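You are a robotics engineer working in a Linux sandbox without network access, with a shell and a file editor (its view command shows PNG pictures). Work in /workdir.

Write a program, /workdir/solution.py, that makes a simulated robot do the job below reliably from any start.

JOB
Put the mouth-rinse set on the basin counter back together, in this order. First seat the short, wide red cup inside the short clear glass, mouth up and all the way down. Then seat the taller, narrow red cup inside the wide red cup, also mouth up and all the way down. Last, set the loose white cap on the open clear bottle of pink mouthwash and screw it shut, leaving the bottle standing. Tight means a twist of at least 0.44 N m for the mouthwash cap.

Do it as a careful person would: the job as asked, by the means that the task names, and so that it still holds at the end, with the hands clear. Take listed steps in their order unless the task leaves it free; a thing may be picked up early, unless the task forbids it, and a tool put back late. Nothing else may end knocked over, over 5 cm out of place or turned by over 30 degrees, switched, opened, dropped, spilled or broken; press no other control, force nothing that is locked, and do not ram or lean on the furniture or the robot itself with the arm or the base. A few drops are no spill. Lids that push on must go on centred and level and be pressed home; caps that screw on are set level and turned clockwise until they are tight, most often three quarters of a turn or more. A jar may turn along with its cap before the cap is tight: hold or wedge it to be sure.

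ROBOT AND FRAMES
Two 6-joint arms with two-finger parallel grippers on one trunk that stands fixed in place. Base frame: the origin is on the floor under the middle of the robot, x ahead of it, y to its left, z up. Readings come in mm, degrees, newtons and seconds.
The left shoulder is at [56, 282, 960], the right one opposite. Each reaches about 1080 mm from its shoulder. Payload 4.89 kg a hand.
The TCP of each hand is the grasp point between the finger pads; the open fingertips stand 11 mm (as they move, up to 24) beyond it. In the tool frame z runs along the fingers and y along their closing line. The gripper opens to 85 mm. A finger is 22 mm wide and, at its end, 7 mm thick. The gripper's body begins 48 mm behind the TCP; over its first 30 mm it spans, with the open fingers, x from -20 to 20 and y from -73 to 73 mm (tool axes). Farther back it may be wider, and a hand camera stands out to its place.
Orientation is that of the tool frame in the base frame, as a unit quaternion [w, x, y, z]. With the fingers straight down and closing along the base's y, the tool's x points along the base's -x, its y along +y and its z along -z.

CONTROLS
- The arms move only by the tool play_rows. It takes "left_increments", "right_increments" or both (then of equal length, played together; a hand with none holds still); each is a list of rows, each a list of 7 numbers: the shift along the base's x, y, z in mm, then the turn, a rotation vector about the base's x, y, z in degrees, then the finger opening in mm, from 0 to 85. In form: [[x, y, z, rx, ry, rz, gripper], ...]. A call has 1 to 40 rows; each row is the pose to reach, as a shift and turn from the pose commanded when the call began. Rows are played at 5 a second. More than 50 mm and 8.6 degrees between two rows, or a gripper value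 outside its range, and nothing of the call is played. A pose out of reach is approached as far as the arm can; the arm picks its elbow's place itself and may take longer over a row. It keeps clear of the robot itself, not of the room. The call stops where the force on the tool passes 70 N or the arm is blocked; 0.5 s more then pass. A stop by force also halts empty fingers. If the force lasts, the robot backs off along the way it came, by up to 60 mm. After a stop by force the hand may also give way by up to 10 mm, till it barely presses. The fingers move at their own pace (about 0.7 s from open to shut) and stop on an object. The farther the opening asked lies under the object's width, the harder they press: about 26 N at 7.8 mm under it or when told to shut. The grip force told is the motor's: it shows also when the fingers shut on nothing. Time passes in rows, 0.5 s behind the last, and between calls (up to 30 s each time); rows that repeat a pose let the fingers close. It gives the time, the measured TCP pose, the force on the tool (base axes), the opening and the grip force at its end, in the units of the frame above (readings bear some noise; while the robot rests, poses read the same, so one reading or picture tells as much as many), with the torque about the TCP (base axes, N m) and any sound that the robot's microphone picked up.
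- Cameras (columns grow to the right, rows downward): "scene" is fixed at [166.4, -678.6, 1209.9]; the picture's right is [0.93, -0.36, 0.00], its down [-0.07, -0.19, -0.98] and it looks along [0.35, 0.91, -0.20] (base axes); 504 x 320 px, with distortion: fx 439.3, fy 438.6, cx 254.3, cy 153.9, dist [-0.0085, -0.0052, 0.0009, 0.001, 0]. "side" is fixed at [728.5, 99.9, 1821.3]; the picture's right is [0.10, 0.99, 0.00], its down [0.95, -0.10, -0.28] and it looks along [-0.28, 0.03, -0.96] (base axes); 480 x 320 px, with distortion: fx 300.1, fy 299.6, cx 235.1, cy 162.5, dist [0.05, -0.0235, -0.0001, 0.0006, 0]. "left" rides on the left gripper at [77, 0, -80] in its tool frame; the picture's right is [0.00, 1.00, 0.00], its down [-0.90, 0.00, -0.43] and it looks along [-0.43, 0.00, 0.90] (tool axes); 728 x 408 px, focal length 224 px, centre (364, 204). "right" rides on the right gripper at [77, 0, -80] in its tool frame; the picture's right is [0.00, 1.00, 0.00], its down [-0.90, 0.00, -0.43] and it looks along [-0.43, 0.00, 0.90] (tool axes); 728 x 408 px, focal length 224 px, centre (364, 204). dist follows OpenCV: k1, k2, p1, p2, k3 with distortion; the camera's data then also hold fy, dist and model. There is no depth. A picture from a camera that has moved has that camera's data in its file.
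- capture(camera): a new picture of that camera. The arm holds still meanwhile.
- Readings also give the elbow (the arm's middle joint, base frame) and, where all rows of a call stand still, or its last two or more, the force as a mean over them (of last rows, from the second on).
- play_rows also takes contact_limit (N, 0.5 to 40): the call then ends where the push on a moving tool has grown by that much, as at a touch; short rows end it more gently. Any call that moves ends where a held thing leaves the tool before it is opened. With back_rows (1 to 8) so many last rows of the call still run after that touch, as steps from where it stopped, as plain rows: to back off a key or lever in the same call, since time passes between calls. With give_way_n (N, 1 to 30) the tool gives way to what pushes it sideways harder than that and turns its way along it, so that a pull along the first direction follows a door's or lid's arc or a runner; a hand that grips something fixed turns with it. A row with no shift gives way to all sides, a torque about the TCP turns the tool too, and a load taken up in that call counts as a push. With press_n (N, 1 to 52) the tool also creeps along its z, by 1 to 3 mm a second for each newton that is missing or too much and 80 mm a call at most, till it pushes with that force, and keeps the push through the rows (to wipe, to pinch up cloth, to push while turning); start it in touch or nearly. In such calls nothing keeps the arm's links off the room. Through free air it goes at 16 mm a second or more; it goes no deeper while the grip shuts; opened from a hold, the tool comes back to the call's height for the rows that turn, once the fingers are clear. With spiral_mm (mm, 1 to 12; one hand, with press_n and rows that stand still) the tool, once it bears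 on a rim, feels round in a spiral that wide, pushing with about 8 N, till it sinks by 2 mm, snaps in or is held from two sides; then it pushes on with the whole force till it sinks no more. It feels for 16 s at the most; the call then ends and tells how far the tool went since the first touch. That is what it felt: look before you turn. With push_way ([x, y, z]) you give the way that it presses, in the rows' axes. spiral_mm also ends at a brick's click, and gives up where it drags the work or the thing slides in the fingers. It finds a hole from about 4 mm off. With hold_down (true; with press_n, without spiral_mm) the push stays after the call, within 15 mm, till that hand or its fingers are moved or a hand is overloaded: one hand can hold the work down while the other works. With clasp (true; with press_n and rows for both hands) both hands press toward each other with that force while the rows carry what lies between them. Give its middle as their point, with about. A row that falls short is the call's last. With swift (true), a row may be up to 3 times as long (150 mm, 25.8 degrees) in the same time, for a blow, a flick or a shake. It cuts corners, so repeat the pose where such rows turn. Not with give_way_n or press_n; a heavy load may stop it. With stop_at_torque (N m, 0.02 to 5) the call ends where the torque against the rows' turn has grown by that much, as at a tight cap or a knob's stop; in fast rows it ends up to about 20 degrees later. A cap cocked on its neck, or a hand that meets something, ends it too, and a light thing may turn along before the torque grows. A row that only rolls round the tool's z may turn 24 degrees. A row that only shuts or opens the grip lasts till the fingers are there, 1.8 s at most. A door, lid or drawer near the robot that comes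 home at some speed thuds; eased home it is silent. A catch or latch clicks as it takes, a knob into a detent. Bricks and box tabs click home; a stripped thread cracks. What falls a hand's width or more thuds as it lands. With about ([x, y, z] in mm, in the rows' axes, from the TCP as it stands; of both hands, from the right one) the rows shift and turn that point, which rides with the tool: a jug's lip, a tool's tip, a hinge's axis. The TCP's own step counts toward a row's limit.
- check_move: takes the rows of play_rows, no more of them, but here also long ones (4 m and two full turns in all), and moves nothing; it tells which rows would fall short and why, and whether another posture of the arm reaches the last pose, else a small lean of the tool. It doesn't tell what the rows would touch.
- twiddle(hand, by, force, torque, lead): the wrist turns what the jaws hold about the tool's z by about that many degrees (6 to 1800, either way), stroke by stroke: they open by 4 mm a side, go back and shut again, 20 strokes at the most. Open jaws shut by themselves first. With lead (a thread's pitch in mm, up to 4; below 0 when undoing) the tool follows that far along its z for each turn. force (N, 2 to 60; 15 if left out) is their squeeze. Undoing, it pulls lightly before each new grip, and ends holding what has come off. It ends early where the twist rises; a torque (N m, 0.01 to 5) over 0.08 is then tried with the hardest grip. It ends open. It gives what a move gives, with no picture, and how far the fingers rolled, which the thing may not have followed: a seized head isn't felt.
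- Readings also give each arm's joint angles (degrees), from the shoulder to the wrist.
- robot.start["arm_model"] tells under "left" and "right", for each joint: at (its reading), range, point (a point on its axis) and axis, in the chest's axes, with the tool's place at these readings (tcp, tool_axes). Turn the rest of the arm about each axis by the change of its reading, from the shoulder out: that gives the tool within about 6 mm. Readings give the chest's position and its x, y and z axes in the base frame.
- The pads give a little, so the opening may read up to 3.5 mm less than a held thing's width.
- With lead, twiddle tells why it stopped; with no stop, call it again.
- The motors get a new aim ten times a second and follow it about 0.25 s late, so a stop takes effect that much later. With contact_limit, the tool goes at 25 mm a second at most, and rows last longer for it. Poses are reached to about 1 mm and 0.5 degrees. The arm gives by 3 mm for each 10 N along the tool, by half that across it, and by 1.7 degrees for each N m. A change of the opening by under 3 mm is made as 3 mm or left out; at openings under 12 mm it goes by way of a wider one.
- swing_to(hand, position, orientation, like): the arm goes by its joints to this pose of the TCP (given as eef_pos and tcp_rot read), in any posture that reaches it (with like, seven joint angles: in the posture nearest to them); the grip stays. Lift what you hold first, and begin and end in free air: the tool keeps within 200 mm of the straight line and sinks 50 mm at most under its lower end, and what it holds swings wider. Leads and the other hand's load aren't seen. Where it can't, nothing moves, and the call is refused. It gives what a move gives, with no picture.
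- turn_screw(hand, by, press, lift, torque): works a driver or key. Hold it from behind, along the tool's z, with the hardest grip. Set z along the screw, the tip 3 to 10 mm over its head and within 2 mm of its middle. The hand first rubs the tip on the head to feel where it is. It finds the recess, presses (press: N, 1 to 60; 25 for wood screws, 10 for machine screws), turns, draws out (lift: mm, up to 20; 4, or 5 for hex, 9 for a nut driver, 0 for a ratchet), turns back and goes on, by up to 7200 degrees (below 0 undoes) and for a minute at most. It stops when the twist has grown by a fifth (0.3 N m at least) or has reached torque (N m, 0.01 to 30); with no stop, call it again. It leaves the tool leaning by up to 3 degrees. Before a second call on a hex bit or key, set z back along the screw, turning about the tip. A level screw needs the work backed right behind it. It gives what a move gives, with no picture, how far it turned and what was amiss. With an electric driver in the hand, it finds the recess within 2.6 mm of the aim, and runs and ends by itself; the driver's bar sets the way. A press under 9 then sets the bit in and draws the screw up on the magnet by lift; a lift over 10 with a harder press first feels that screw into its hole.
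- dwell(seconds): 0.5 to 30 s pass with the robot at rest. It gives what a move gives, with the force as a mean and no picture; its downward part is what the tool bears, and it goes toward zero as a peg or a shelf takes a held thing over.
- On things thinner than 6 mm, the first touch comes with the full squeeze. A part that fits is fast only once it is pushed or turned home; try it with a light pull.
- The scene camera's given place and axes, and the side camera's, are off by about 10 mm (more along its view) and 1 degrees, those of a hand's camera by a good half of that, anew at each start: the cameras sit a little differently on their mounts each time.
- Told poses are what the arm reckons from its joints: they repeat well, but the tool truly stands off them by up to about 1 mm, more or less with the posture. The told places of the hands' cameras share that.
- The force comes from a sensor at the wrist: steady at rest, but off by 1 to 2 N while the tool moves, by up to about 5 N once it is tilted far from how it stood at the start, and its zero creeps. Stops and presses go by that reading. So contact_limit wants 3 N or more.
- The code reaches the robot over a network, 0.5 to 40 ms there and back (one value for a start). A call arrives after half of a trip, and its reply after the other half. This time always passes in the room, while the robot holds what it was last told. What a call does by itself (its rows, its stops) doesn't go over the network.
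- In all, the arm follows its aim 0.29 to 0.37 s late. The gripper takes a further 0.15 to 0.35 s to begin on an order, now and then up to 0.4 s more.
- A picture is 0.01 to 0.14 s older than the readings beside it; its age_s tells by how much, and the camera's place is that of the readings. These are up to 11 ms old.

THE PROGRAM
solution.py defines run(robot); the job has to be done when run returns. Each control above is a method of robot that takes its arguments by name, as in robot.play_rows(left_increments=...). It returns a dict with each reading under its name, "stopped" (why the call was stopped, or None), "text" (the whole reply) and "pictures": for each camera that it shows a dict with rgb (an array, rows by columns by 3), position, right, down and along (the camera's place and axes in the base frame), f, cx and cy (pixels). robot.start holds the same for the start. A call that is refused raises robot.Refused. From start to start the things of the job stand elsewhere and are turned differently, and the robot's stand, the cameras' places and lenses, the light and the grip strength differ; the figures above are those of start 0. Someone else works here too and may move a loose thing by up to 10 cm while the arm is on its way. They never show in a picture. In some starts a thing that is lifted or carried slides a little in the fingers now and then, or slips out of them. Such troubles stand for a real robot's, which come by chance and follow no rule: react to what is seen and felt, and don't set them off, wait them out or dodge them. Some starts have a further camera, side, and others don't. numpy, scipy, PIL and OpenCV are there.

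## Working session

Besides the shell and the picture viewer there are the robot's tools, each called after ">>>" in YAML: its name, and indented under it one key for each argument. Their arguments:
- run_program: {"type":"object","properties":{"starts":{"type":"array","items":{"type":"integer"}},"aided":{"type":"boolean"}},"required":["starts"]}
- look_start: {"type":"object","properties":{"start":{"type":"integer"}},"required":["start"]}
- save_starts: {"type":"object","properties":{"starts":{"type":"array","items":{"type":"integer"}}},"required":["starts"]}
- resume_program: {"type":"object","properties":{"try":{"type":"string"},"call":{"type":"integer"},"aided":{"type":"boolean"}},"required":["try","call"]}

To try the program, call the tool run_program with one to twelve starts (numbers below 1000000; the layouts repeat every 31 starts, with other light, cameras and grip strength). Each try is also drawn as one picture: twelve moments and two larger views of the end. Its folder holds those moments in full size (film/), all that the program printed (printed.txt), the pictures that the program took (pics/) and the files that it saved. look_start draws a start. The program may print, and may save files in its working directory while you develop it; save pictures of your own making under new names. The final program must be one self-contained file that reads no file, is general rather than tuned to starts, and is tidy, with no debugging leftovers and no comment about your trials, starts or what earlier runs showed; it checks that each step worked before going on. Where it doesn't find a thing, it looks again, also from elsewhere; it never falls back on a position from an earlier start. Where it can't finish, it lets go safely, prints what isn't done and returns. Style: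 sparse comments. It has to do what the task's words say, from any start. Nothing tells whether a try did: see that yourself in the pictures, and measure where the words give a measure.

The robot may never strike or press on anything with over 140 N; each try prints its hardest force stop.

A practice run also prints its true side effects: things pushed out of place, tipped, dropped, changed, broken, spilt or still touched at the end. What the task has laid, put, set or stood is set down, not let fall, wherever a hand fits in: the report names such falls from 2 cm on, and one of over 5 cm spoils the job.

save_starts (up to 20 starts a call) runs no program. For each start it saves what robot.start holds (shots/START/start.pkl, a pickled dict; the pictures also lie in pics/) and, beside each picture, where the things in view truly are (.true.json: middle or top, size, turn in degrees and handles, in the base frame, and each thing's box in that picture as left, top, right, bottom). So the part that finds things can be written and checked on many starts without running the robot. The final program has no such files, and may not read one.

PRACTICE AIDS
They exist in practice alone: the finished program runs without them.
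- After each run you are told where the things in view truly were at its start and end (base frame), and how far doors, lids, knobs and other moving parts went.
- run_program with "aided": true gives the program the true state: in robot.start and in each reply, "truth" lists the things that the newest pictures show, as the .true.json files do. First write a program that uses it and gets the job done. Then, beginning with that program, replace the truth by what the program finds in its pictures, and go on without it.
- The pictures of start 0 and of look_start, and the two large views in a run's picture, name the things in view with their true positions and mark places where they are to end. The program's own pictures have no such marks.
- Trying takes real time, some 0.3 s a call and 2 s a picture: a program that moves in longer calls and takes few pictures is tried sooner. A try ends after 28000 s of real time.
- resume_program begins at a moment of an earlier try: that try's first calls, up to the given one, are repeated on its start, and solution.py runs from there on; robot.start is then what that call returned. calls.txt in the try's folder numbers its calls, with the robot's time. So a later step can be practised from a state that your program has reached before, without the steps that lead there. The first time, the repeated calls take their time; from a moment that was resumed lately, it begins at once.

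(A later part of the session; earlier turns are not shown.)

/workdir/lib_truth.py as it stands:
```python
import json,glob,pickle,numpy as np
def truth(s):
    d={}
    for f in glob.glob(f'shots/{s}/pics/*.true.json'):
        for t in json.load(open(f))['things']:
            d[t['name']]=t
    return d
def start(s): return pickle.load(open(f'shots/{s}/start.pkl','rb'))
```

```bash
cd /workdir; python3 -c "
from lib_truth import *
for s in range(12,20):
    d=truth(s); st=start(s)
    o=''
    for n in ['wide rinse cup','tall rinse cup','short glass','mouthwash cap','mouthwash bottle','foam soap dispenser','face wash pump collar']:
        t=d.get(n)
        o+=' %s %s'%(n.split()[0][:4]+n.split()[-1][:3],[int(x) for x in t['centre'][:2]]) if t else ' -'
    b=d['mouthwash bottle']
    print(s, len(st['pictures']),o, b['yaw'],b['foot_top_z'], st['pictures']['scene']['position'], st['left_eef_pos'], st['right_eef_pos'])
names=set()
for s in range(20):
    for n,t in truth(s).items(): names.add((n,str(t.get('size'))))
for n in sorted(names): print(n)
for s in range(20):
    st=start(s); print(s,[(c,p['rgb'].shape[:2],p['f']) for c,p in st['pictures'].items()], st['left_tcp_rot'], st['right_tcp_rot'])
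"
python3 -c "
from lib_truth import *
import cv2
for cam in ['side']:
    ims=[]
    for s in range(20):
        im=start(s)['pictures'][cam]['rgb'][...,::-1].copy()
        cv2.putText(im,str(s),(5,20),0,0.7,(0,255,255),2)
        ims.append(im)
    n=4
    cv2.imwrite(f'v/m_{cam}.png',np.vstack([np.hstack(ims[i:i+n]) for i in range(0,20,n)]))
"
```

```text
12 4  widecup [419, 31] tallcup [420, -61] - - moutbot [730, -26] - facecol [787, 69] -90.0 [824.0, 1021.0] [ -47.1 -575.5 1288.3] [496.3, 261.4, 1240.0] [444.8, -164.3, 1239.7]
13 4  widecup [497, 22] tallcup [629, -71] shorgla [592, 13] - moutbot [780, -28] - - -90.0 [824.0, 1021.0] [  -7.  -974.8 1370.4] [529.4, 285.7, 1221.1] [520.0, -209.2, 1165.8]
14 4  widecup [408, -39] tallcup [756, -55] shorgla [636, -58] moutcap [450, 100] moutbot [830, -27] - - -90.0 [824.0, 1021.0] [ -12.5 -628.2 1319.1] [428.9, 202.0, 1250.4] [484.2, -282.3, 1171.6]
15 4  widecup [406, -28] tallcup [539, -18] shorgla [675, -48] moutcap [400, 100] moutbot [780, -109] foamdis [826, -292] facecol [837, 69] -90.0 [824.0, 1021.0] [ 111.8 -708.7 1371.2] [539.7, 153.2, 1169.7] [495.6, -262.7, 1158.7]
16 4  widecup [313, -69] tallcup [454, -26] shorgla [565, -43] moutcap [350, 100] moutbot [730, -97] - - -90.0 [824.0, 1021.0] [  70.  -763.7 1259. ] [375.1, 99.6, 1261.1] [432.3, -194.4, 1242.7]
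17 4  widecup [365, -1] tallcup [488, 48] shorgla [631, 21] moutcap [400, 150] moutbot [722, -20] - facecol [837, 119] -90.0 [824.0, 1021.0] [ -29.  -577.8 1286.5] [502.9, 247.4, 1209.0] [446.2, -161.5, 1221.2]
18 4  widecup [370, 2] tallcup [510, 10] shorgla [628, -25] moutcap [400, 100] moutbot [736, -70] - - -90.0 [824.0, 1021.0] [ -29.4 -640.2 1177. ] [435.5, 188.1, 1262.1] [446.3, -159.1, 1212.4]
19 4  widecup [445, -45] tallcup [753, -55] shorgla [535, 27] moutcap [450, 100] moutbot [830, -119] - - -90.0 [824.0, 1021.0] [-124.2 -950.4 1450.5] [459.9, 114.1, 1175.2] [500.7, -250.0, 1240.9]
('bathroom cleaner trigger', 'None')
('cup glass', '[47.0, 47.0]')
('drain lift rod', 'None')
('face wash bottle', '[66.0, 44.0, 163.0]')
('face wash pump', 'None')
('face wash pump collar', '[34.0, 33.0, 27.0]')
('faucet lever', 'None')
('faucet temperature swivel', 'None')
('foam soap dispenser', '[75.0, 71.0, 118.0]')
('foam soap pump', 'None')
('foam soap pump collar', '[26.0, 25.0, 11.0]')
('hand soap pump', 'None')
('hand soap pump collar', '[36.0, 35.0, 29.0]')
('lotion pump', 'None')
('mouthwash bottle', '[78.0, 45.0, 197.0]')
('mouthwash cap', '[42.0, 41.0, 40.0]')
('rinse cup', '[30.0, 30.0]')
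('short glass', '[69.0, 69.0, 67.0]')
('sprayer head', '[90.0, 33.0, 71.0]')
('tall rinse cup', '[44.0, 44.0, 68.0]')
('toilet roll', '[160.0, 124.0, 108.0]')
('towel ring', '[8.0, 100.0]')
('wide rinse cup', '[54.0, 54.0, 50.0]')
0 [('scene', (320, 504), 439.3), ('right', (408, 728), 223.8), ('left', (408, 728), 223.8), ('side', (320, 480), 300.1)] [0.0, 0.0, 1.0, 0.0] [0.001, 0.001, 1.0, 0.0]
1 [('scene', (320, 504), 439.3), ('right', (408, 728), 223.8), ('left', (408, 728), 223.8), ('side', (320, 480), 299.5)] [0.001, 0.002, 1.0, -0.001] [0.0, 0.0, 1.0, 0.0]
2 [('scene', (320, 504), 422.4), ('right', (408, 728), 223.8), ('left', (408, 728), 223.8), ('side', (320, 480), 419.0)] [0.0, 0.0, 1.0, -0.001] [0.0, 0.0, 1.0, 0.0]
3 [('scene', (320, 504), 439.3), ('right', (408, 728), 223.8), ('left', (408, 728), 223.8), ('side', (320, 480), 312.7)] [0.001, 0.0, 1.0, 0.0] [0.0, 0.0, 1.0, 0.0]
4 [('scene', (320, 504), 439.3), ('right', (408, 728), 223.8), ('left', (408, 728), 223.8), ('side', (320, 480), 427.6)] [0.0, 0.0, 1.0, 0.0] [0.0, 0.003, 1.0, 0.0]
5 [('scene', (320, 504), 439.3), ('right', (408, 728), 223.8), ('left', (408, 728), 223.8), ('side', (320, 480), 427.6)] [0.0, 0.0, 1.0, 0.0] [0.0, 0.002, 1.0, 0.001]
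6 [('scene', (320, 504), 439.3), ('right', (408, 728), 223.8), ('left', (408, 728), 223.8), ('side', (320, 480), 268.3)] [0.0, 0.0, 1.0, 0.0] [0.002, 0.0, 1.0, 0.0]
7 [('scene', (320, 504), 439.3), ('right', (408, 728), 223.8), ('left', (408, 728), 223.8), ('side', (320, 480), 427.6)] [0.001, -0.001, 1.0, -0.001] [0.0, 0.0, 1.0, 0.0]
8 [('scene', (320, 504), 439.3), ('right', (408, 728), 223.8), ('left', (408, 728), 223.8), ('side', (320, 480), 332.4)] [0.0, 0.0, 1.0, 0.0] [0.0, 0.0, 1.0, 0.0]
9 [('scene', (320, 504), 439.3), ('right', (408, 728), 223.8), ('left', (408, 728), 223.8), ('side', (320, 480), 310.6)] [0.0, 0.0, 1.0, 0.0] [-0.001, 0.0, 1.0, 0.0]
10 [('scene', (320, 504), 439.3), ('right', (408, 728), 223.8), ('left', (408, 728), 223.8), ('side', (320, 480), 427.6)] [0.0, 0.0, 1.0, -0.001] [0.002, 0.0, 1.0, 0.001]
11 [('scene', (320, 504), 439.3), ('right', (408, 728), 223.8), ('left', (408, 728), 223.8), ('side', (320, 480), 427.6)] [0.0, 0.0, 1.0, 0.0] [0.0, 0.001, 1.0, 0.001]
12 [('scene', (320, 504), 439.3), ('right', (408, 728), 223.8), ('left', (408, 728), 223.8), ('side', (320, 480), 427.6)] [0.0, 0.0, 1.0, 0.0] [0.001, 0.0, 1.0, 0.001]
13 [('scene', (320, 504), 439.3), ('right', (408, 728), 223.8), ('left', (408, 728), 223.8), ('side', (320, 480), 427.6)] [0.001, 0.0, 1.0, 0.001] [0.0, 0.0, 1.0, 0.0]
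14 [('scene', (320, 504), 439.3), ('right', (408, 728), 223.8), ('left', (408, 728), 223.8), ('side', (320, 480), 298.7)] [0.0, 0.0, 1.0, 0.0] [0.0, 0.0, 1.0, 0.0]
15 [('scene', (320, 504), 439.3), ('right', (408, 728), 223.8), ('left', (408, 728), 223.8), ('side', (320, 480), 322.3)] [0.001, 0.001, 1.0, -0.001] [0.0, 0.0, 1.0, 0.0]
16 [('scene', (320, 504), 439.3), ('right', (408, 728), 223.8), ('left', (408, 728), 223.8), ('side', (320, 480), 280.8)] [-0.001, 0.001, 1.0, 0.0] [0.0, 0.0, 1.0, 0.0]
17 [('scene', (320, 504), 439.3), ('right', (408, 728), 223.8), ('left', (408, 728), 223.8), ('side', (320, 480), 308.6)] [0.0, 0.0, 1.0, 0.0] [0.001, 0.0, 1.0, 0.0]
18 [('scene', (320, 504), 439.3), ('right', (408, 728), 223.8), ('left', (408, 728), 223.8), ('side', (320, 480), 310.7)] [0.001, 0.0, 1.0, -0.001] [0.001, -0.001, 1.0, 0.0]
19 [('scene', (320, 504), 439.3), ('right', (408, 728), 223.8), ('left', (408, 728), 223.8), ('side', (320, 480), 303.4)] [-0.002, 0.001, 1.0, 0.0] [-0.001, -0.001, 1.0, 0.0]
```

View /workdir/v/m_side.png

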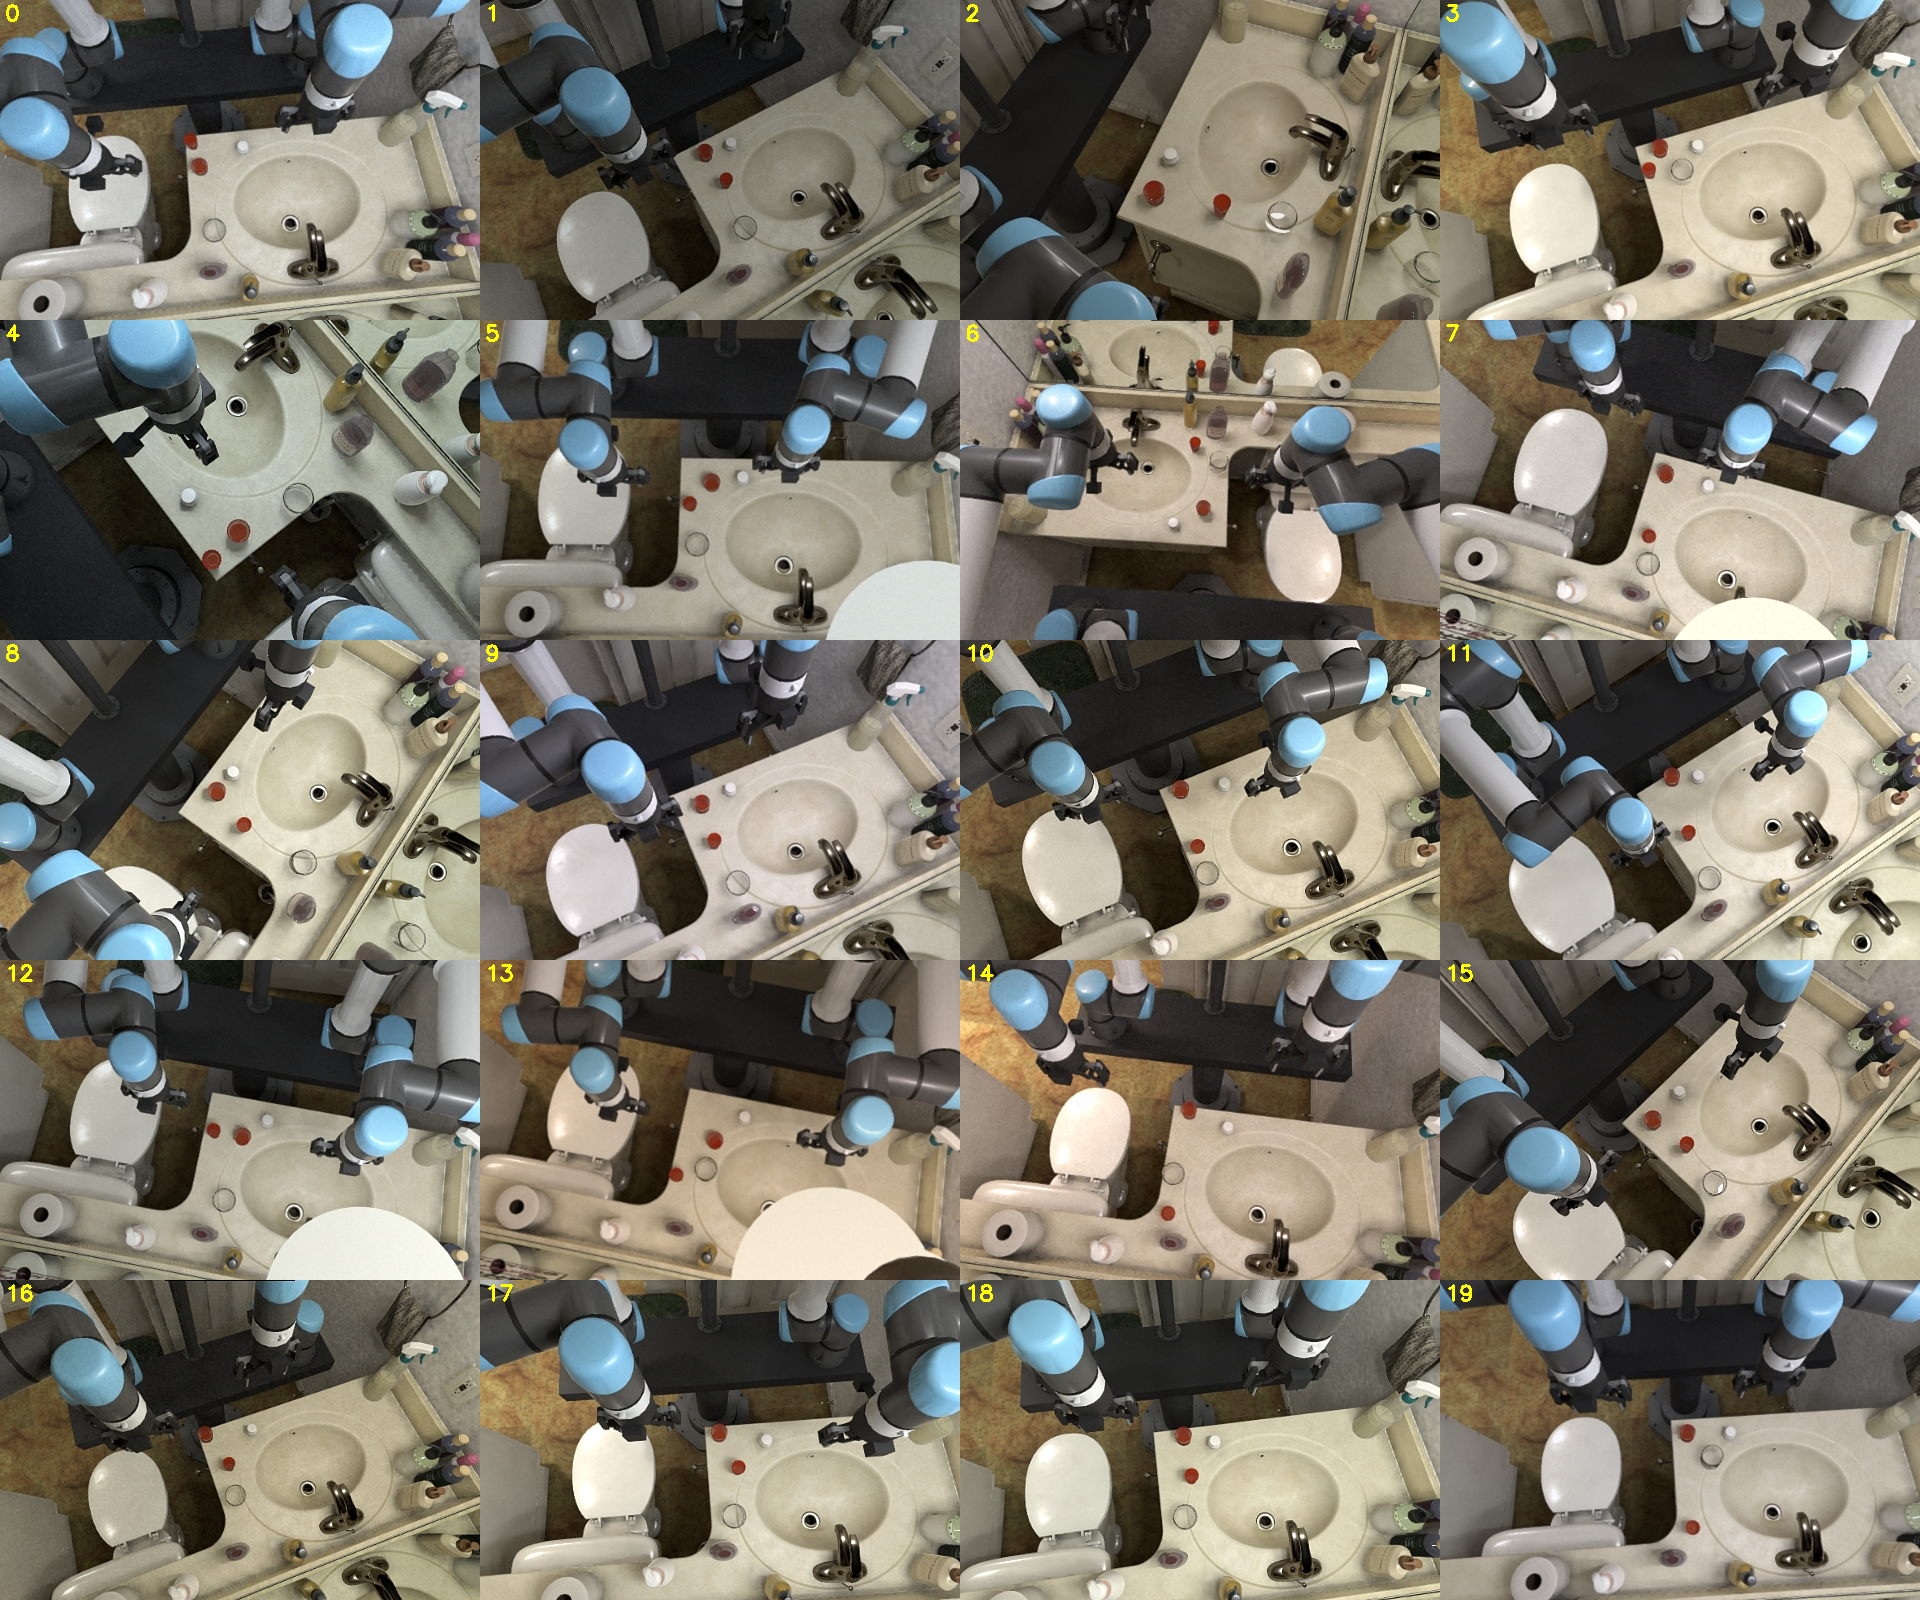

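```bash
cd /workdir; cat > base.py <<'E'
import numpy as np, cv2, pickle
from scipy.spatial.transform import Rotation as Rot

DOWN = np.diag([-1.0, 1.0, -1.0])
def rz(d): return Rot.from_euler('z', d, degrees=True).as_matrix()
def ry(d): return Rot.from_euler('y', d, degrees=True).as_matrix()
def rx(d): return Rot.from_euler('x', d, degrees=True).as_matrix()

class Arm:
    def __init__(s, bot, name):
        s.bot, s.name = bot, name
        s.grip = min(85.0, bot.last[name + '_opening'])
    @property
    def p(s): return np.array(s.bot.last[s.name + '_eef_pos'], float)
    @property
    def R(s):
        w, x, y, z = s.bot.last[s.name + '_tcp_rot']
        return Rot.from_quat([x, y, z, w]).as_matrix()
    def rows(s, p, R=None, grip=None, step=40, turn=8):
        d = np.array(p, float) - s.p
        rv = np.zeros(3) if R is None else Rot.from_matrix(R @ s.R.T).as_rotvec(degrees=True)
        n = int(max(1, np.ceil(np.linalg.norm(d) / step), np.ceil(np.linalg.norm(rv) / turn)))
        g = s.grip if grip is None else grip
        return [[*map(float, d * k / n), *map(float, rv * k / n), float(g)] for k in range(1, n + 1)]
    def play(s, rows, **kw):
        s.grip = rows[-1][6]
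        r = s.bot.robot.play_rows(**{s.name + '_increments': rows}, **kw)
        s.bot.last = r
        if r['stopped']: print('STOP', s.name, r['stopped'])
        return r
    def go(s, p, R=None, grip=None, step=40, turn=8, hold=1, **kw):
        rows = s.rows(p, R, grip, step, turn)
        while len(rows) + hold > 40:
            s.play(rows[:30], **kw); rows = s.rows(p, R, grip, step, turn)
        return s.play(rows + [rows[-1]] * hold, **kw)
    def fingers(s, g, n=5):
        return s.play([[0, 0, 0, 0, 0, 0, float(g)]] * n)

class Bot:
    def __init__(s, robot):
        s.robot, s.last = robot, robot.start
        s.left, s.right = Arm(s, 'left'), Arm(s, 'right')
        s.log = []
    def cap(s, cam, tag=''):
        r = s.robot.capture(camera=cam)
        s.log.append((tag, cam, r['pictures'][cam], {k: v for k, v in s.last.items() if k != 'pictures'}))
        return r
    def save(s): pickle.dump(s.log, open('log.pkl', 'wb'))
def tr(robot):
    return {t['name']: t for t in robot.start['truth']}
E
cat > e1.py <<'E'
def run(robot):
    b = Bot(robot); L = b.left
    print(type(robot.start['truth']))
    T = tr(robot)
    r = L.go([500, 100, 1150], DOWN)
    print(r['text'], r.keys(), r['pictures'].keys())
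    r = b.cap('left', 'over'); print(r['text'], r.keys())
    for n, top in [('wide rinse cup', 874), ('tall rinse cup', 892), ('mouthwash cap', 864), ('short glass', 891)]:
        c = T[n]['centre']
        L.go([c[0], c[1], 960], DOWN)
        L.go([c[0], c[1], top + 45], DOWN); b.cap('left', n)
        L.go([c[0], c[1], 960], DOWN)
    c = T['mouthwash bottle']['centre']
    L.go([660, c[1], 1100], DOWN); b.cap('left', 'b0')
    L.go([c[0], c[1], 1100], DOWN); b.cap('left', 'b1')
    L.go([c[0], c[1], 1060], DOWN); b.cap('left', 'b2')
    L.go([c[0]-100, c[1], 1060], DOWN); b.cap('left', 'b3')
    L.go([c[0]-100, c[1], 1000], ry(-45) @ DOWN); b.cap('left', 'b4'); print(b.last['text'])
    b.cap('scene'); b.cap('side')
    b.save()
E
cat base.py e1.py > solution.py
```

```text
(no output)
```

>>> run_program:
  starts: [0]
  aided: true

```text
start 0: the program ran to its end; ended at 26 s after 30 calls; force stops 0; side effects: none; picture: runs/002_start0/film.png
truly, at the start (base frame, mm): wide rinse cup middle [457.0, 0.0, 849.0], turned -113.0 degrees; cup glass top [669.0, 32.0, 829.0], turned -151.0 degrees; tall rinse cup middle [370.0, -20.0, 858.0], turned 135.0 degrees; rinse cup top [457.0, 0.0, 828.0], turned -113.0 degrees; mouthwash bottle middle [780.0, 21.0, 922.0], turned -90.0 degrees; foam soap pump middle [823.0, -165.0, 980.0], slid to -0.0 (shut 0.0, open 7.0); foam soap pump collar middle [826.0, -162.0, 949.0], turned -90.0 degrees; short glass middle [669.0, 32.0, 857.0], turned -151.0 degrees; mouthwash cap middle [400.0, 150.0, 844.0], turned -90.0 degrees; foam soap dispenser middle [826.0, -162.0, 883.0], turned -90.0 degrees; sprayer head middle [417.0, 671.0, 1083.0], turned -128.0 degrees; faucet lever middle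 [790.0, 325.0, 928.0], turned to -0.0 degrees (shut 0.0, open 28.0); face wash pump middle [833.0, 120.0, 1021.0], slid to -0.0 (shut 0.0, open 8.0); face wash pump collar middle [837.0, 119.0, 989.0], turned -18.0 degrees; bathroom cleaner trigger middle [434.0, 691.0, 1075.0], turned to -0.0 degrees (shut 0.0, open 20.0)
truly, at the end (base frame, mm): wide rinse cup middle [519.0, 21.0, 849.0], turned -113.0 degrees; cup glass top [669.0, 32.0, 829.0], turned -151.0 degrees; tall rinse cup middle [370.0, -20.0, 858.0], turned 135.0 degrees; rinse cup top [519.0, 21.0, 828.0], turned -113.0 degrees; mouthwash bottle middle [780.0, 21.0, 922.0], turned -90.0 degrees; short glass middle [669.0, 32.0, 857.0], turned -151.0 degrees; face wash pump middle [833.0, 120.0, 1021.0], slid to -0.0 (shut 0.0, open 8.0); face wash pump collar middle [837.0, 119.0, 989.0], turned -18.0 degrees; face wash bottle middle [837.0, 119.0, 905.0], turned -18.0 degrees; foam soap pump middle [823.0, -165.0, 980.0], slid to -0.0 (shut 0.0, open 7.0); foam soap pump collar middle [826.0, -162.0, 949.0], turned -90.0 degrees; foam soap dispenser middle [826.0, -162.0, 883.0], turned -90.0 degrees; faucet lever middle [790.0, 325.0, 928.0], turned to -0.0 degrees (shut 0.0, open 28.0); mouthwash cap middle [400.0, 150.0, 844.0], turned -90.0 degrees; faucet temperature swivel middle [807.0, 325.0, 899.0], turned to -0.0 degrees (shut -45.0, open 45.0); drain lift rod middle [848.0, 325.0, 863.0], slid to -0.0 (shut 0.0, open 22.0)
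truly, parts that move: foam soap pump slides from 0 (shut) to 7 (open) mm: -0 at the start, -0 to -0 on the way, -0 at the end; faucet lever turns from 0 (shut) to 28 (open) degrees: -0 at the start, -0 to -0 on the way, -0 at the end; face wash pump slides from 0 (shut) to 8 (open) mm: -0 at the start, -0 to -0 on the way, -0 at the end; bathroom cleaner trigger turns from 0 (shut) to 20 (open) degrees: -0 at the start, -0 to -0 on the way, -0 at the end; paper holder arm turns from 0 (shut) to 90 (open) degrees: 0 at the start, 0 to 0 on the way, 0 at the end; faucet temperature swivel turns from -45 (shut) to 45 (open) degrees: -0 at the start, -0 to -0 on the way, -0 at the end; drain lift rod slides from 0 (shut) to 22 (open) mm: -0 at the start, -0 to -0 on the way, -0 at the end
<class 'list'>
time: 1.9
left_eef_pos: [499.4, 99.7, 1149.6]
left_tcp_rot: [0.0, 0.0, 1.0, 0.0]
left_wrist_force: [0.0, 1.0, 0.4]
left_torque: [-0.14, 0.03, 0.0]
left_opening: 85.1
left_grip_force: 0.0
left_joint angles: [21.8, 4.8, 0.0, 84.0, 88.8, 90.0, 21.8]
left_elbow: [90.0, 400.1, 1384.0]
right_eef_pos: [536.5, -162.8, 1160.6]
right_tcp_rot: [0.001, 0.001, 1.0, 0.0]
right_wrist_force: [-0.2, 0.3, -0.3]
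right_torque: [-0.06, -0.02, 0.0]
right_opening: 85.1
right_grip_force: 0.1
right_joint angles: [14.0, 4.4, 0.0, 82.9, 87.4, 90.0, 14.1]
right_elbow: [89.9, -405.0, 1383.9]
left joints allow a turn about the tool's z of: [190.0, -150.0]
chest position: [-0.1, 0.0, 960.2]
chest axes: [[1.0, -0.0001, 0.0], [0.0001, 1.0, -0.0001], [0.0, 0.0001, 1.0]] dict_keys(['stopped', 'text', 'time', 'left_eef_pos', 'left_tcp_rot', 'left_wrist_force', 'left_torque', 'left_opening', 'left_grip_force', 'left_joint angles', 'left_elbow', 'right_eef_pos', 'right_tcp_rot', 'right_wrist_force', 'right_torque', 'right_opening', 'right_grip_force', 'right_joint angles', 'right_elbow', "left joints allow a turn about the tool's z of", 'chest position', 'chest axes', 'truth', 'pictures']) dict_keys([])
taken dict_keys(['stopped', 'text', 'taken', 'truth', 'pictures'])
time: 26.4
left_eef_pos: [680.0, 20.9, 1000.1]
left_tcp_rot: [0.382, -0.002, 0.924, 0.003]
left_wrist_force: [-1.1, 0.7, -1.3]
left_torque: [0.04, -0.18, -0.09]
left_opening: 85.1
left_grip_force: 0.1
left_joint angles: [28.9, 27.3, 0.0, 98.9, 167.2, 110.3, 21.5]
left_elbow: [227.1, 320.2, 1338.0]
right_eef_pos: [536.5, -162.6, 1160.6]
right_tcp_rot: [0.001, 0.001, 1.0, 0.0]
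right_wrist_force: [-0.1, 0.6, -0.3]
right_torque: [-0.11, 0.01, 0.03]
right_opening: 85.1
right_grip_force: 0.1
right_joint angles: [14.1, 4.4, 0.0, 82.8, 87.4, 90.0, 14.2]
right_elbow: [89.9, -405.0, 1383.9]
left joints allow a turn about the tool's z of: [190.0, -150.0]
chest position: [-0.1, 0.0, 960.2]
chest axes: [[1.0, 0.0, 0.0], [0.0, 1.0, 0.0], [0.0, 0.0, 1.0]]
```

```bash
cd /workdir; ls runs/002_start0 runs/002_start0/*/; cat runs/002_start0/calls.txt | head -20; cat > mont.py <<'E'
import sys,cv2,numpy as np
def mont(ims,out,n=2,labels=None):
    h=max(i.shape[0] for i in ims); w=max(i.shape[1] for i in ims)
    o=[]
    for k,i in enumerate(ims):
        z=np.zeros((h,w,3),np.uint8); z[:i.shape[0],:i.shape[1]]=i
        cv2.putText(z,str(labels[k] if labels else k),(4,16),0,0.5,(0,255,255),1); o.append(z)
    while len(o)%n: o.append(np.zeros((h,w,3),np.uint8))
    cv2.imwrite(out,np.vstack([np.hstack(o[i:i+n]) for i in range(0,len(o),n)]))
if __name__=='__main__':
    mont([cv2.imread(f) for f in sys.argv[3:]],sys.argv[1],int(sys.argv[2]),[f.split('/')[-1] for f in sys.argv[3:]])
E
python3 mont.py v/a.png 2 $(ls runs/002_start0/pics/*left.png | tail -10)
```

```text
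runs/002_start0:
calls.txt
film
film.png
log.pkl
pics
printed.txt
solution.py

runs/002_start0/film/:
00_0s.png
01_5s.png
02_5s.png
03_12s.png
04_12s.png
05_18s.png
06_18s.png
07_23s.png
08_23s.png
09_26s.png
10_26s.png
11_26s.png

runs/002_start0/pics/:
000_left.json
000_left.png
000_right.json
000_right.png
000_scene.json
000_scene.png
000_side.json
000_side.png
002_left.json
002_left.png
006_left.json
006_left.png
010_left.json
010_left.png
015_left.json
015_left.png
020_left.json
020_left.png
023_left.json
023_left.png
025_left.json
025_left.png
028_left.json
028_left.png
030_left.json
030_left.png
032_left.json
032_left.png
033_scene.json
033_scene.png
034_side.json
034_side.png
1 1.9 s play_rows
2 1.9 s capture
3 3.9 s play_rows
4 5.2 s play_rows
5 5.2 s capture
6 6.4 s play_rows
7 7.8 s play_rows
8 8.9 s play_rows
9 8.9 s capture
10 9.9 s play_rows
11 11.8 s play_rows
12 13.0 s play_rows
13 13.0 s capture
14 14.2 s play_rows
15 16.7 s play_rows
16 17.7 s play_rows
17 17.7 s capture
18 18.8 s play_rows
19 20.4 s play_rows
20 20.4 s capture
```

View /workdir/v/a.png

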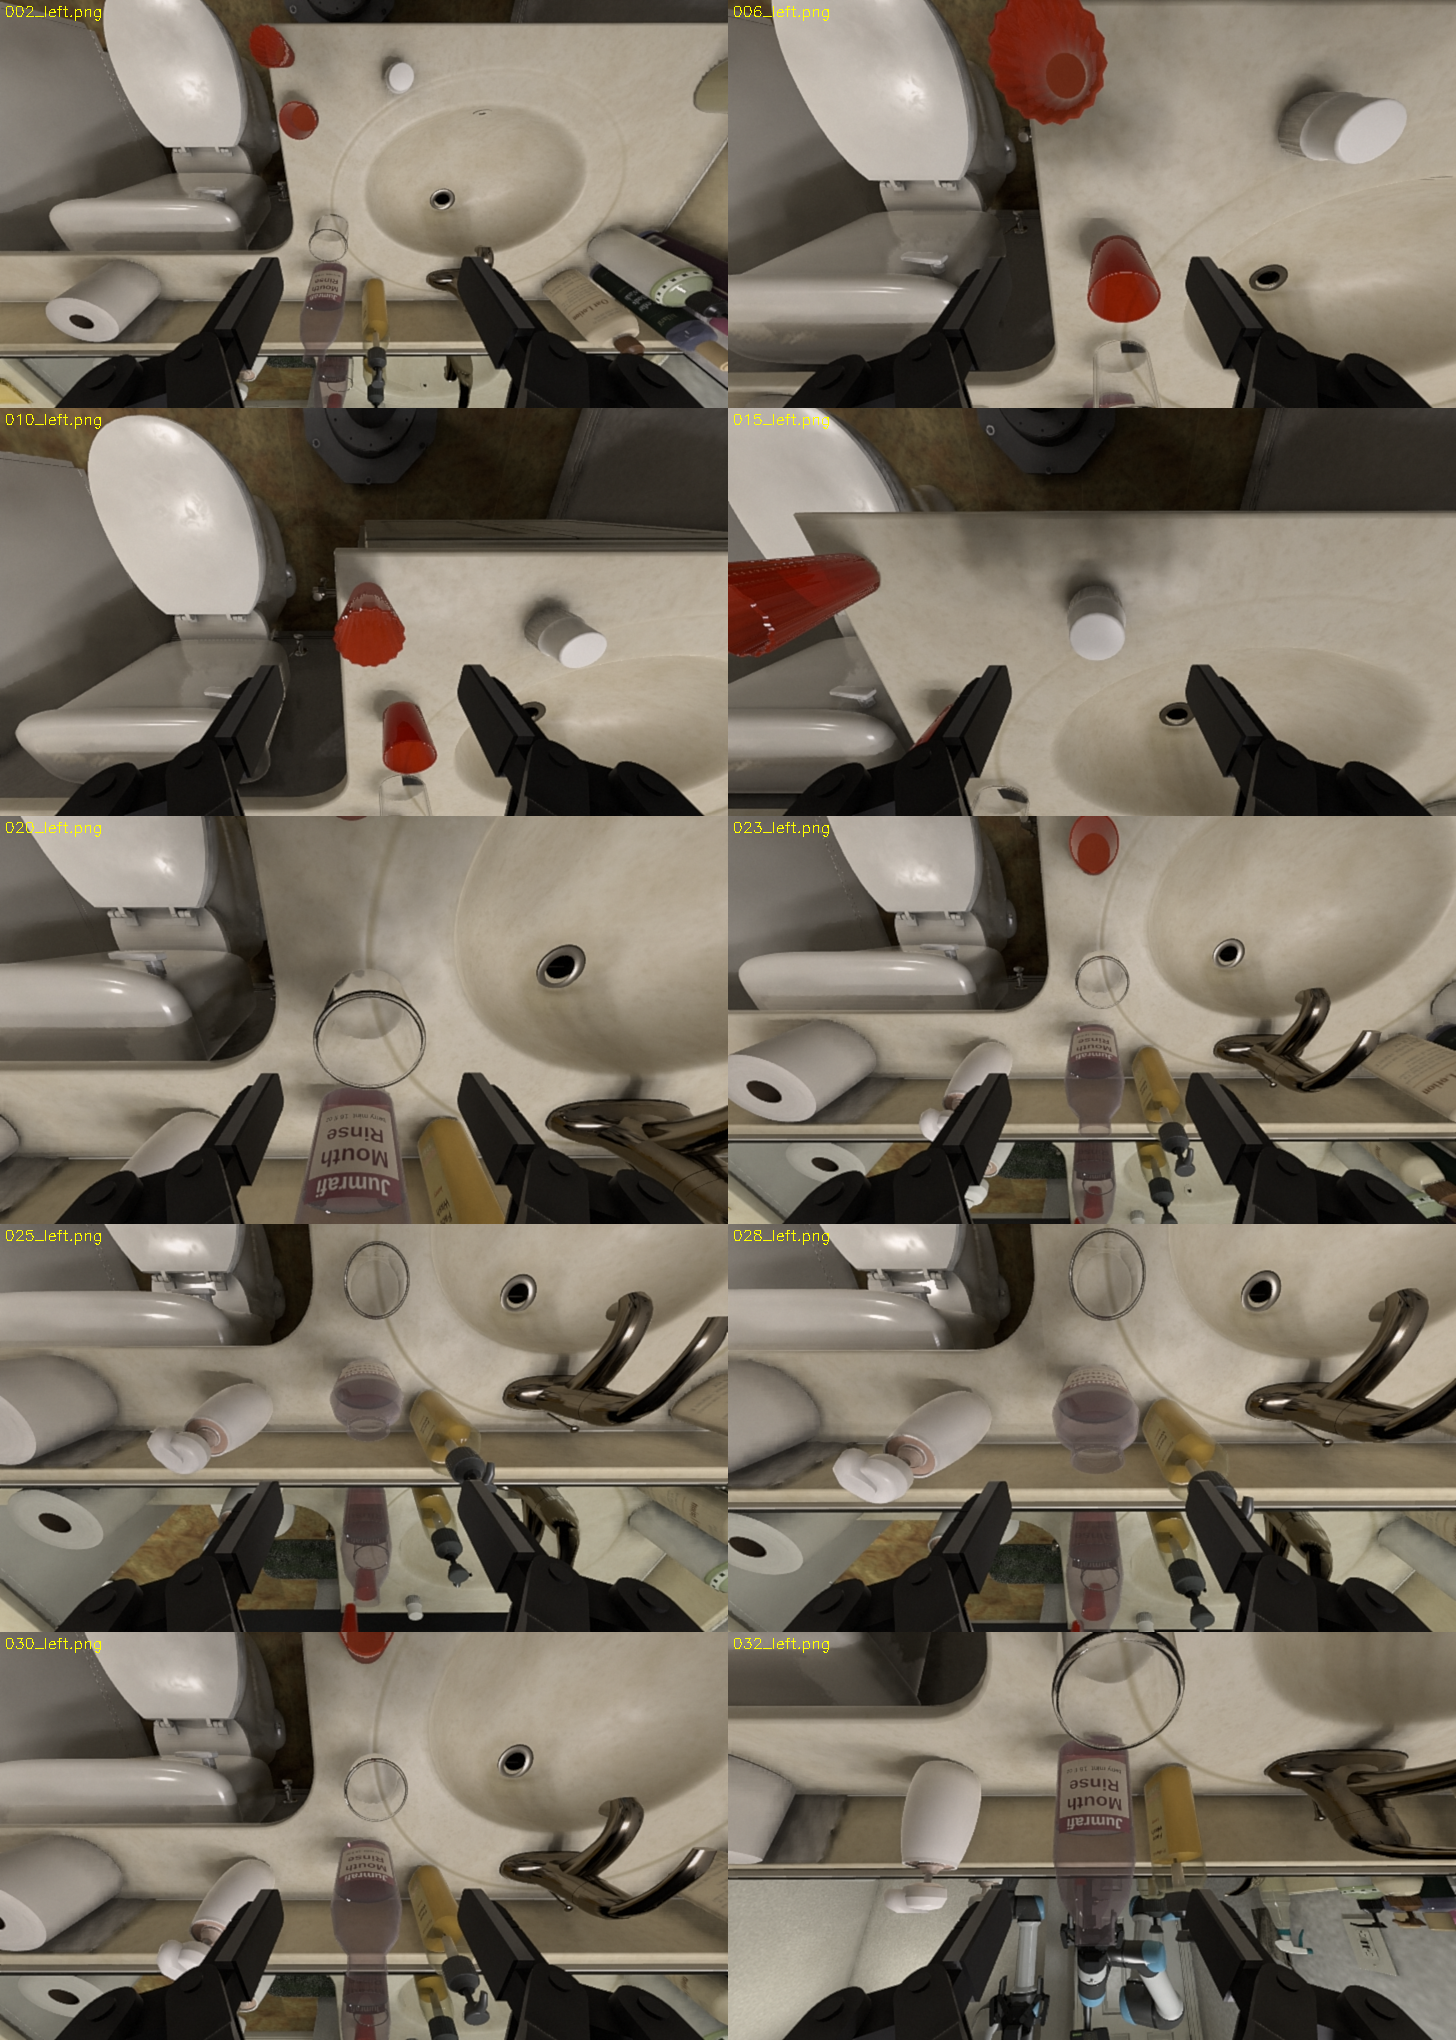

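```bash
cd /workdir; python3 -c "
import cv2
from mont import mont
d='runs/002_start0/pics/'
def c(f,x,y,w=160,h=160,k=4): return cv2.resize(cv2.imread(d+f)[y:y+h,x:x+w],None,fx=k,fy=k,interpolation=cv2.INTER_CUBIC)
mont([c('028_left.png',290,120),c('025_left.png',290,110),c('030_left.png',290,210),c('006_left.png',530,50),c('015_left.png',290,140),c('020_left.png',290,130)],'v/a.png',3)
"
```

```text
(no output)
```

View /workdir/v/a.png

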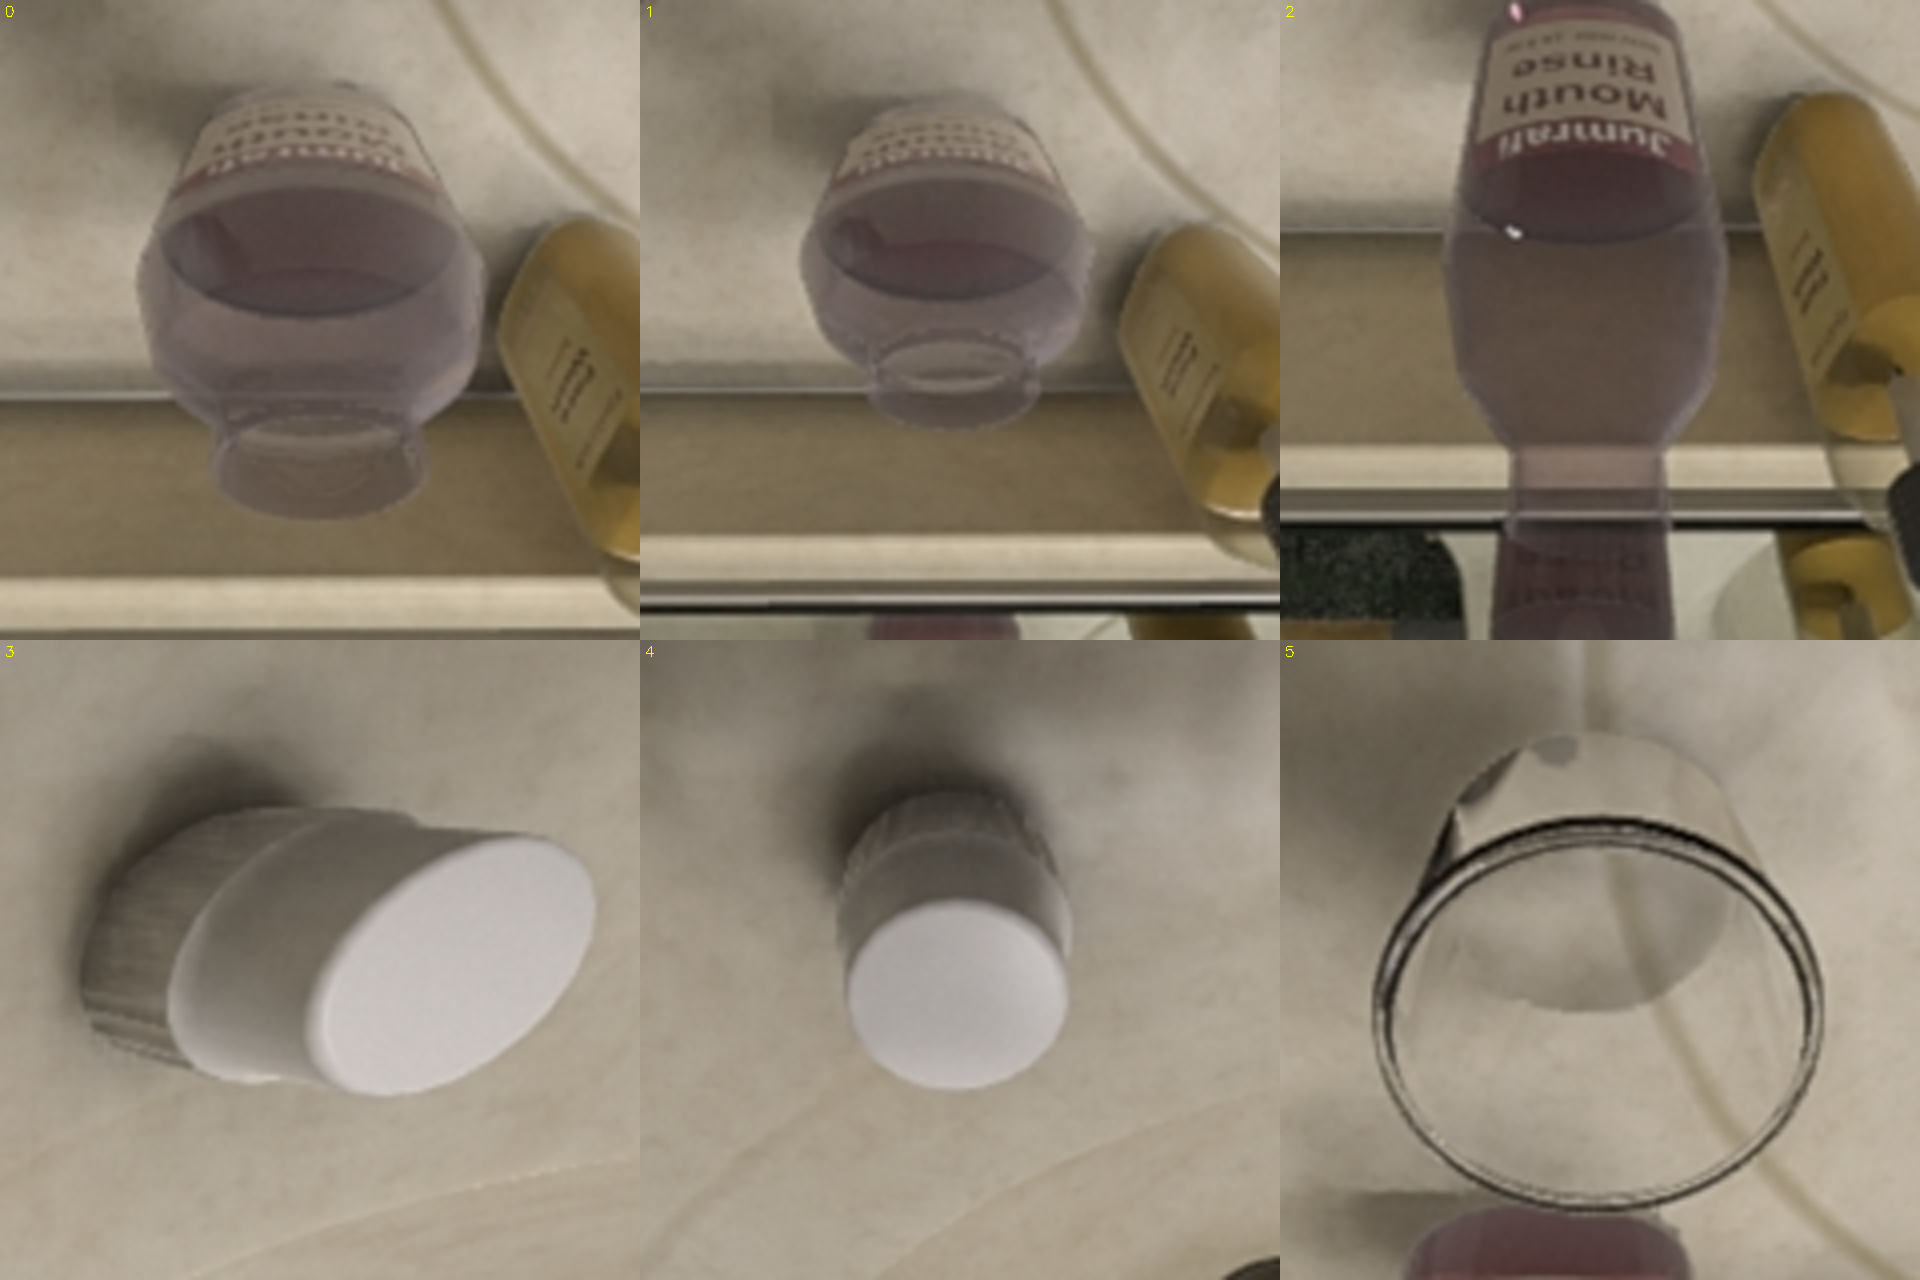

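```bash
cd /workdir; cat >> base.py <<'E'
def tru(r, n):
    for t in r['truth']:
        if t['name'] == n: return t
def brief(b, h='left'):
    r = b.last
    return f"t={r['time']} p={r[h+'_eef_pos']} F={r[h+'_wrist_force']} T={r[h+'_torque']} op={r[h+'_opening']} gf={r[h+'_grip_force']} stop={r['stopped']} " + ' | '.join(l for l in r['text'].split('\n') if not l.startswith(('left', 'right', 'chest', 'time')))
E
cat > e2.py <<'E'
def run(robot):
    b = Bot(robot); L = b.left
    T = tr(robot)
    for n, top, ops in [('wide rinse cup', 874, [25, 28, 31, 34, 37, 40, 44]), ('tall rinse cup', 892, [14, 17, 20, 23, 26, 30])]:
        c = T[n]['centre']
        L.go([c[0], c[1], 980], DOWN, grip=5)
        L.go([c[0], c[1], top + 45], DOWN)
        c = tru(b.cap('left', n), n)['centre']
        L.go([c[0], c[1], top + 45], DOWN)
        c = tru(b.cap('left', n), n)['centre']
        L.go([c[0], c[1], top + 45], DOWN)
        L.go([c[0], c[1], top + 4], DOWN, step=10); print(brief(b))
        for g in ops:
            L.fingers(g); print(g, brief(b))
        print(tru(b.cap('left', n), n))
        L.go([c[0], c[1], 985], DOWN, step=20); print(brief(b))
        print(tru(b.cap('left', n), n)); b.cap('scene')
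        g = T['short glass']['centre']
        L.go([g[0], g[1], 985], DOWN, step=30); print(brief(b))
        print(tru(b.cap('left', n), n))
        L.go([g[0], g[1], top + 25], DOWN, step=15); print(brief(b))
        L.go([g[0], g[1], top], DOWN, step=2, contact_limit=4); print(brief(b))
        print(tru(b.cap('left', n), n)); b.cap('scene')
        L.fingers(12); print(brief(b))
        L.go([g[0], g[1], 985], DOWN, step=20); print(brief(b))
        print(tru(b.cap('left', n), n))
    b.save()
E
cat base.py e2.py > solution.py
```

```text
(no output)
```

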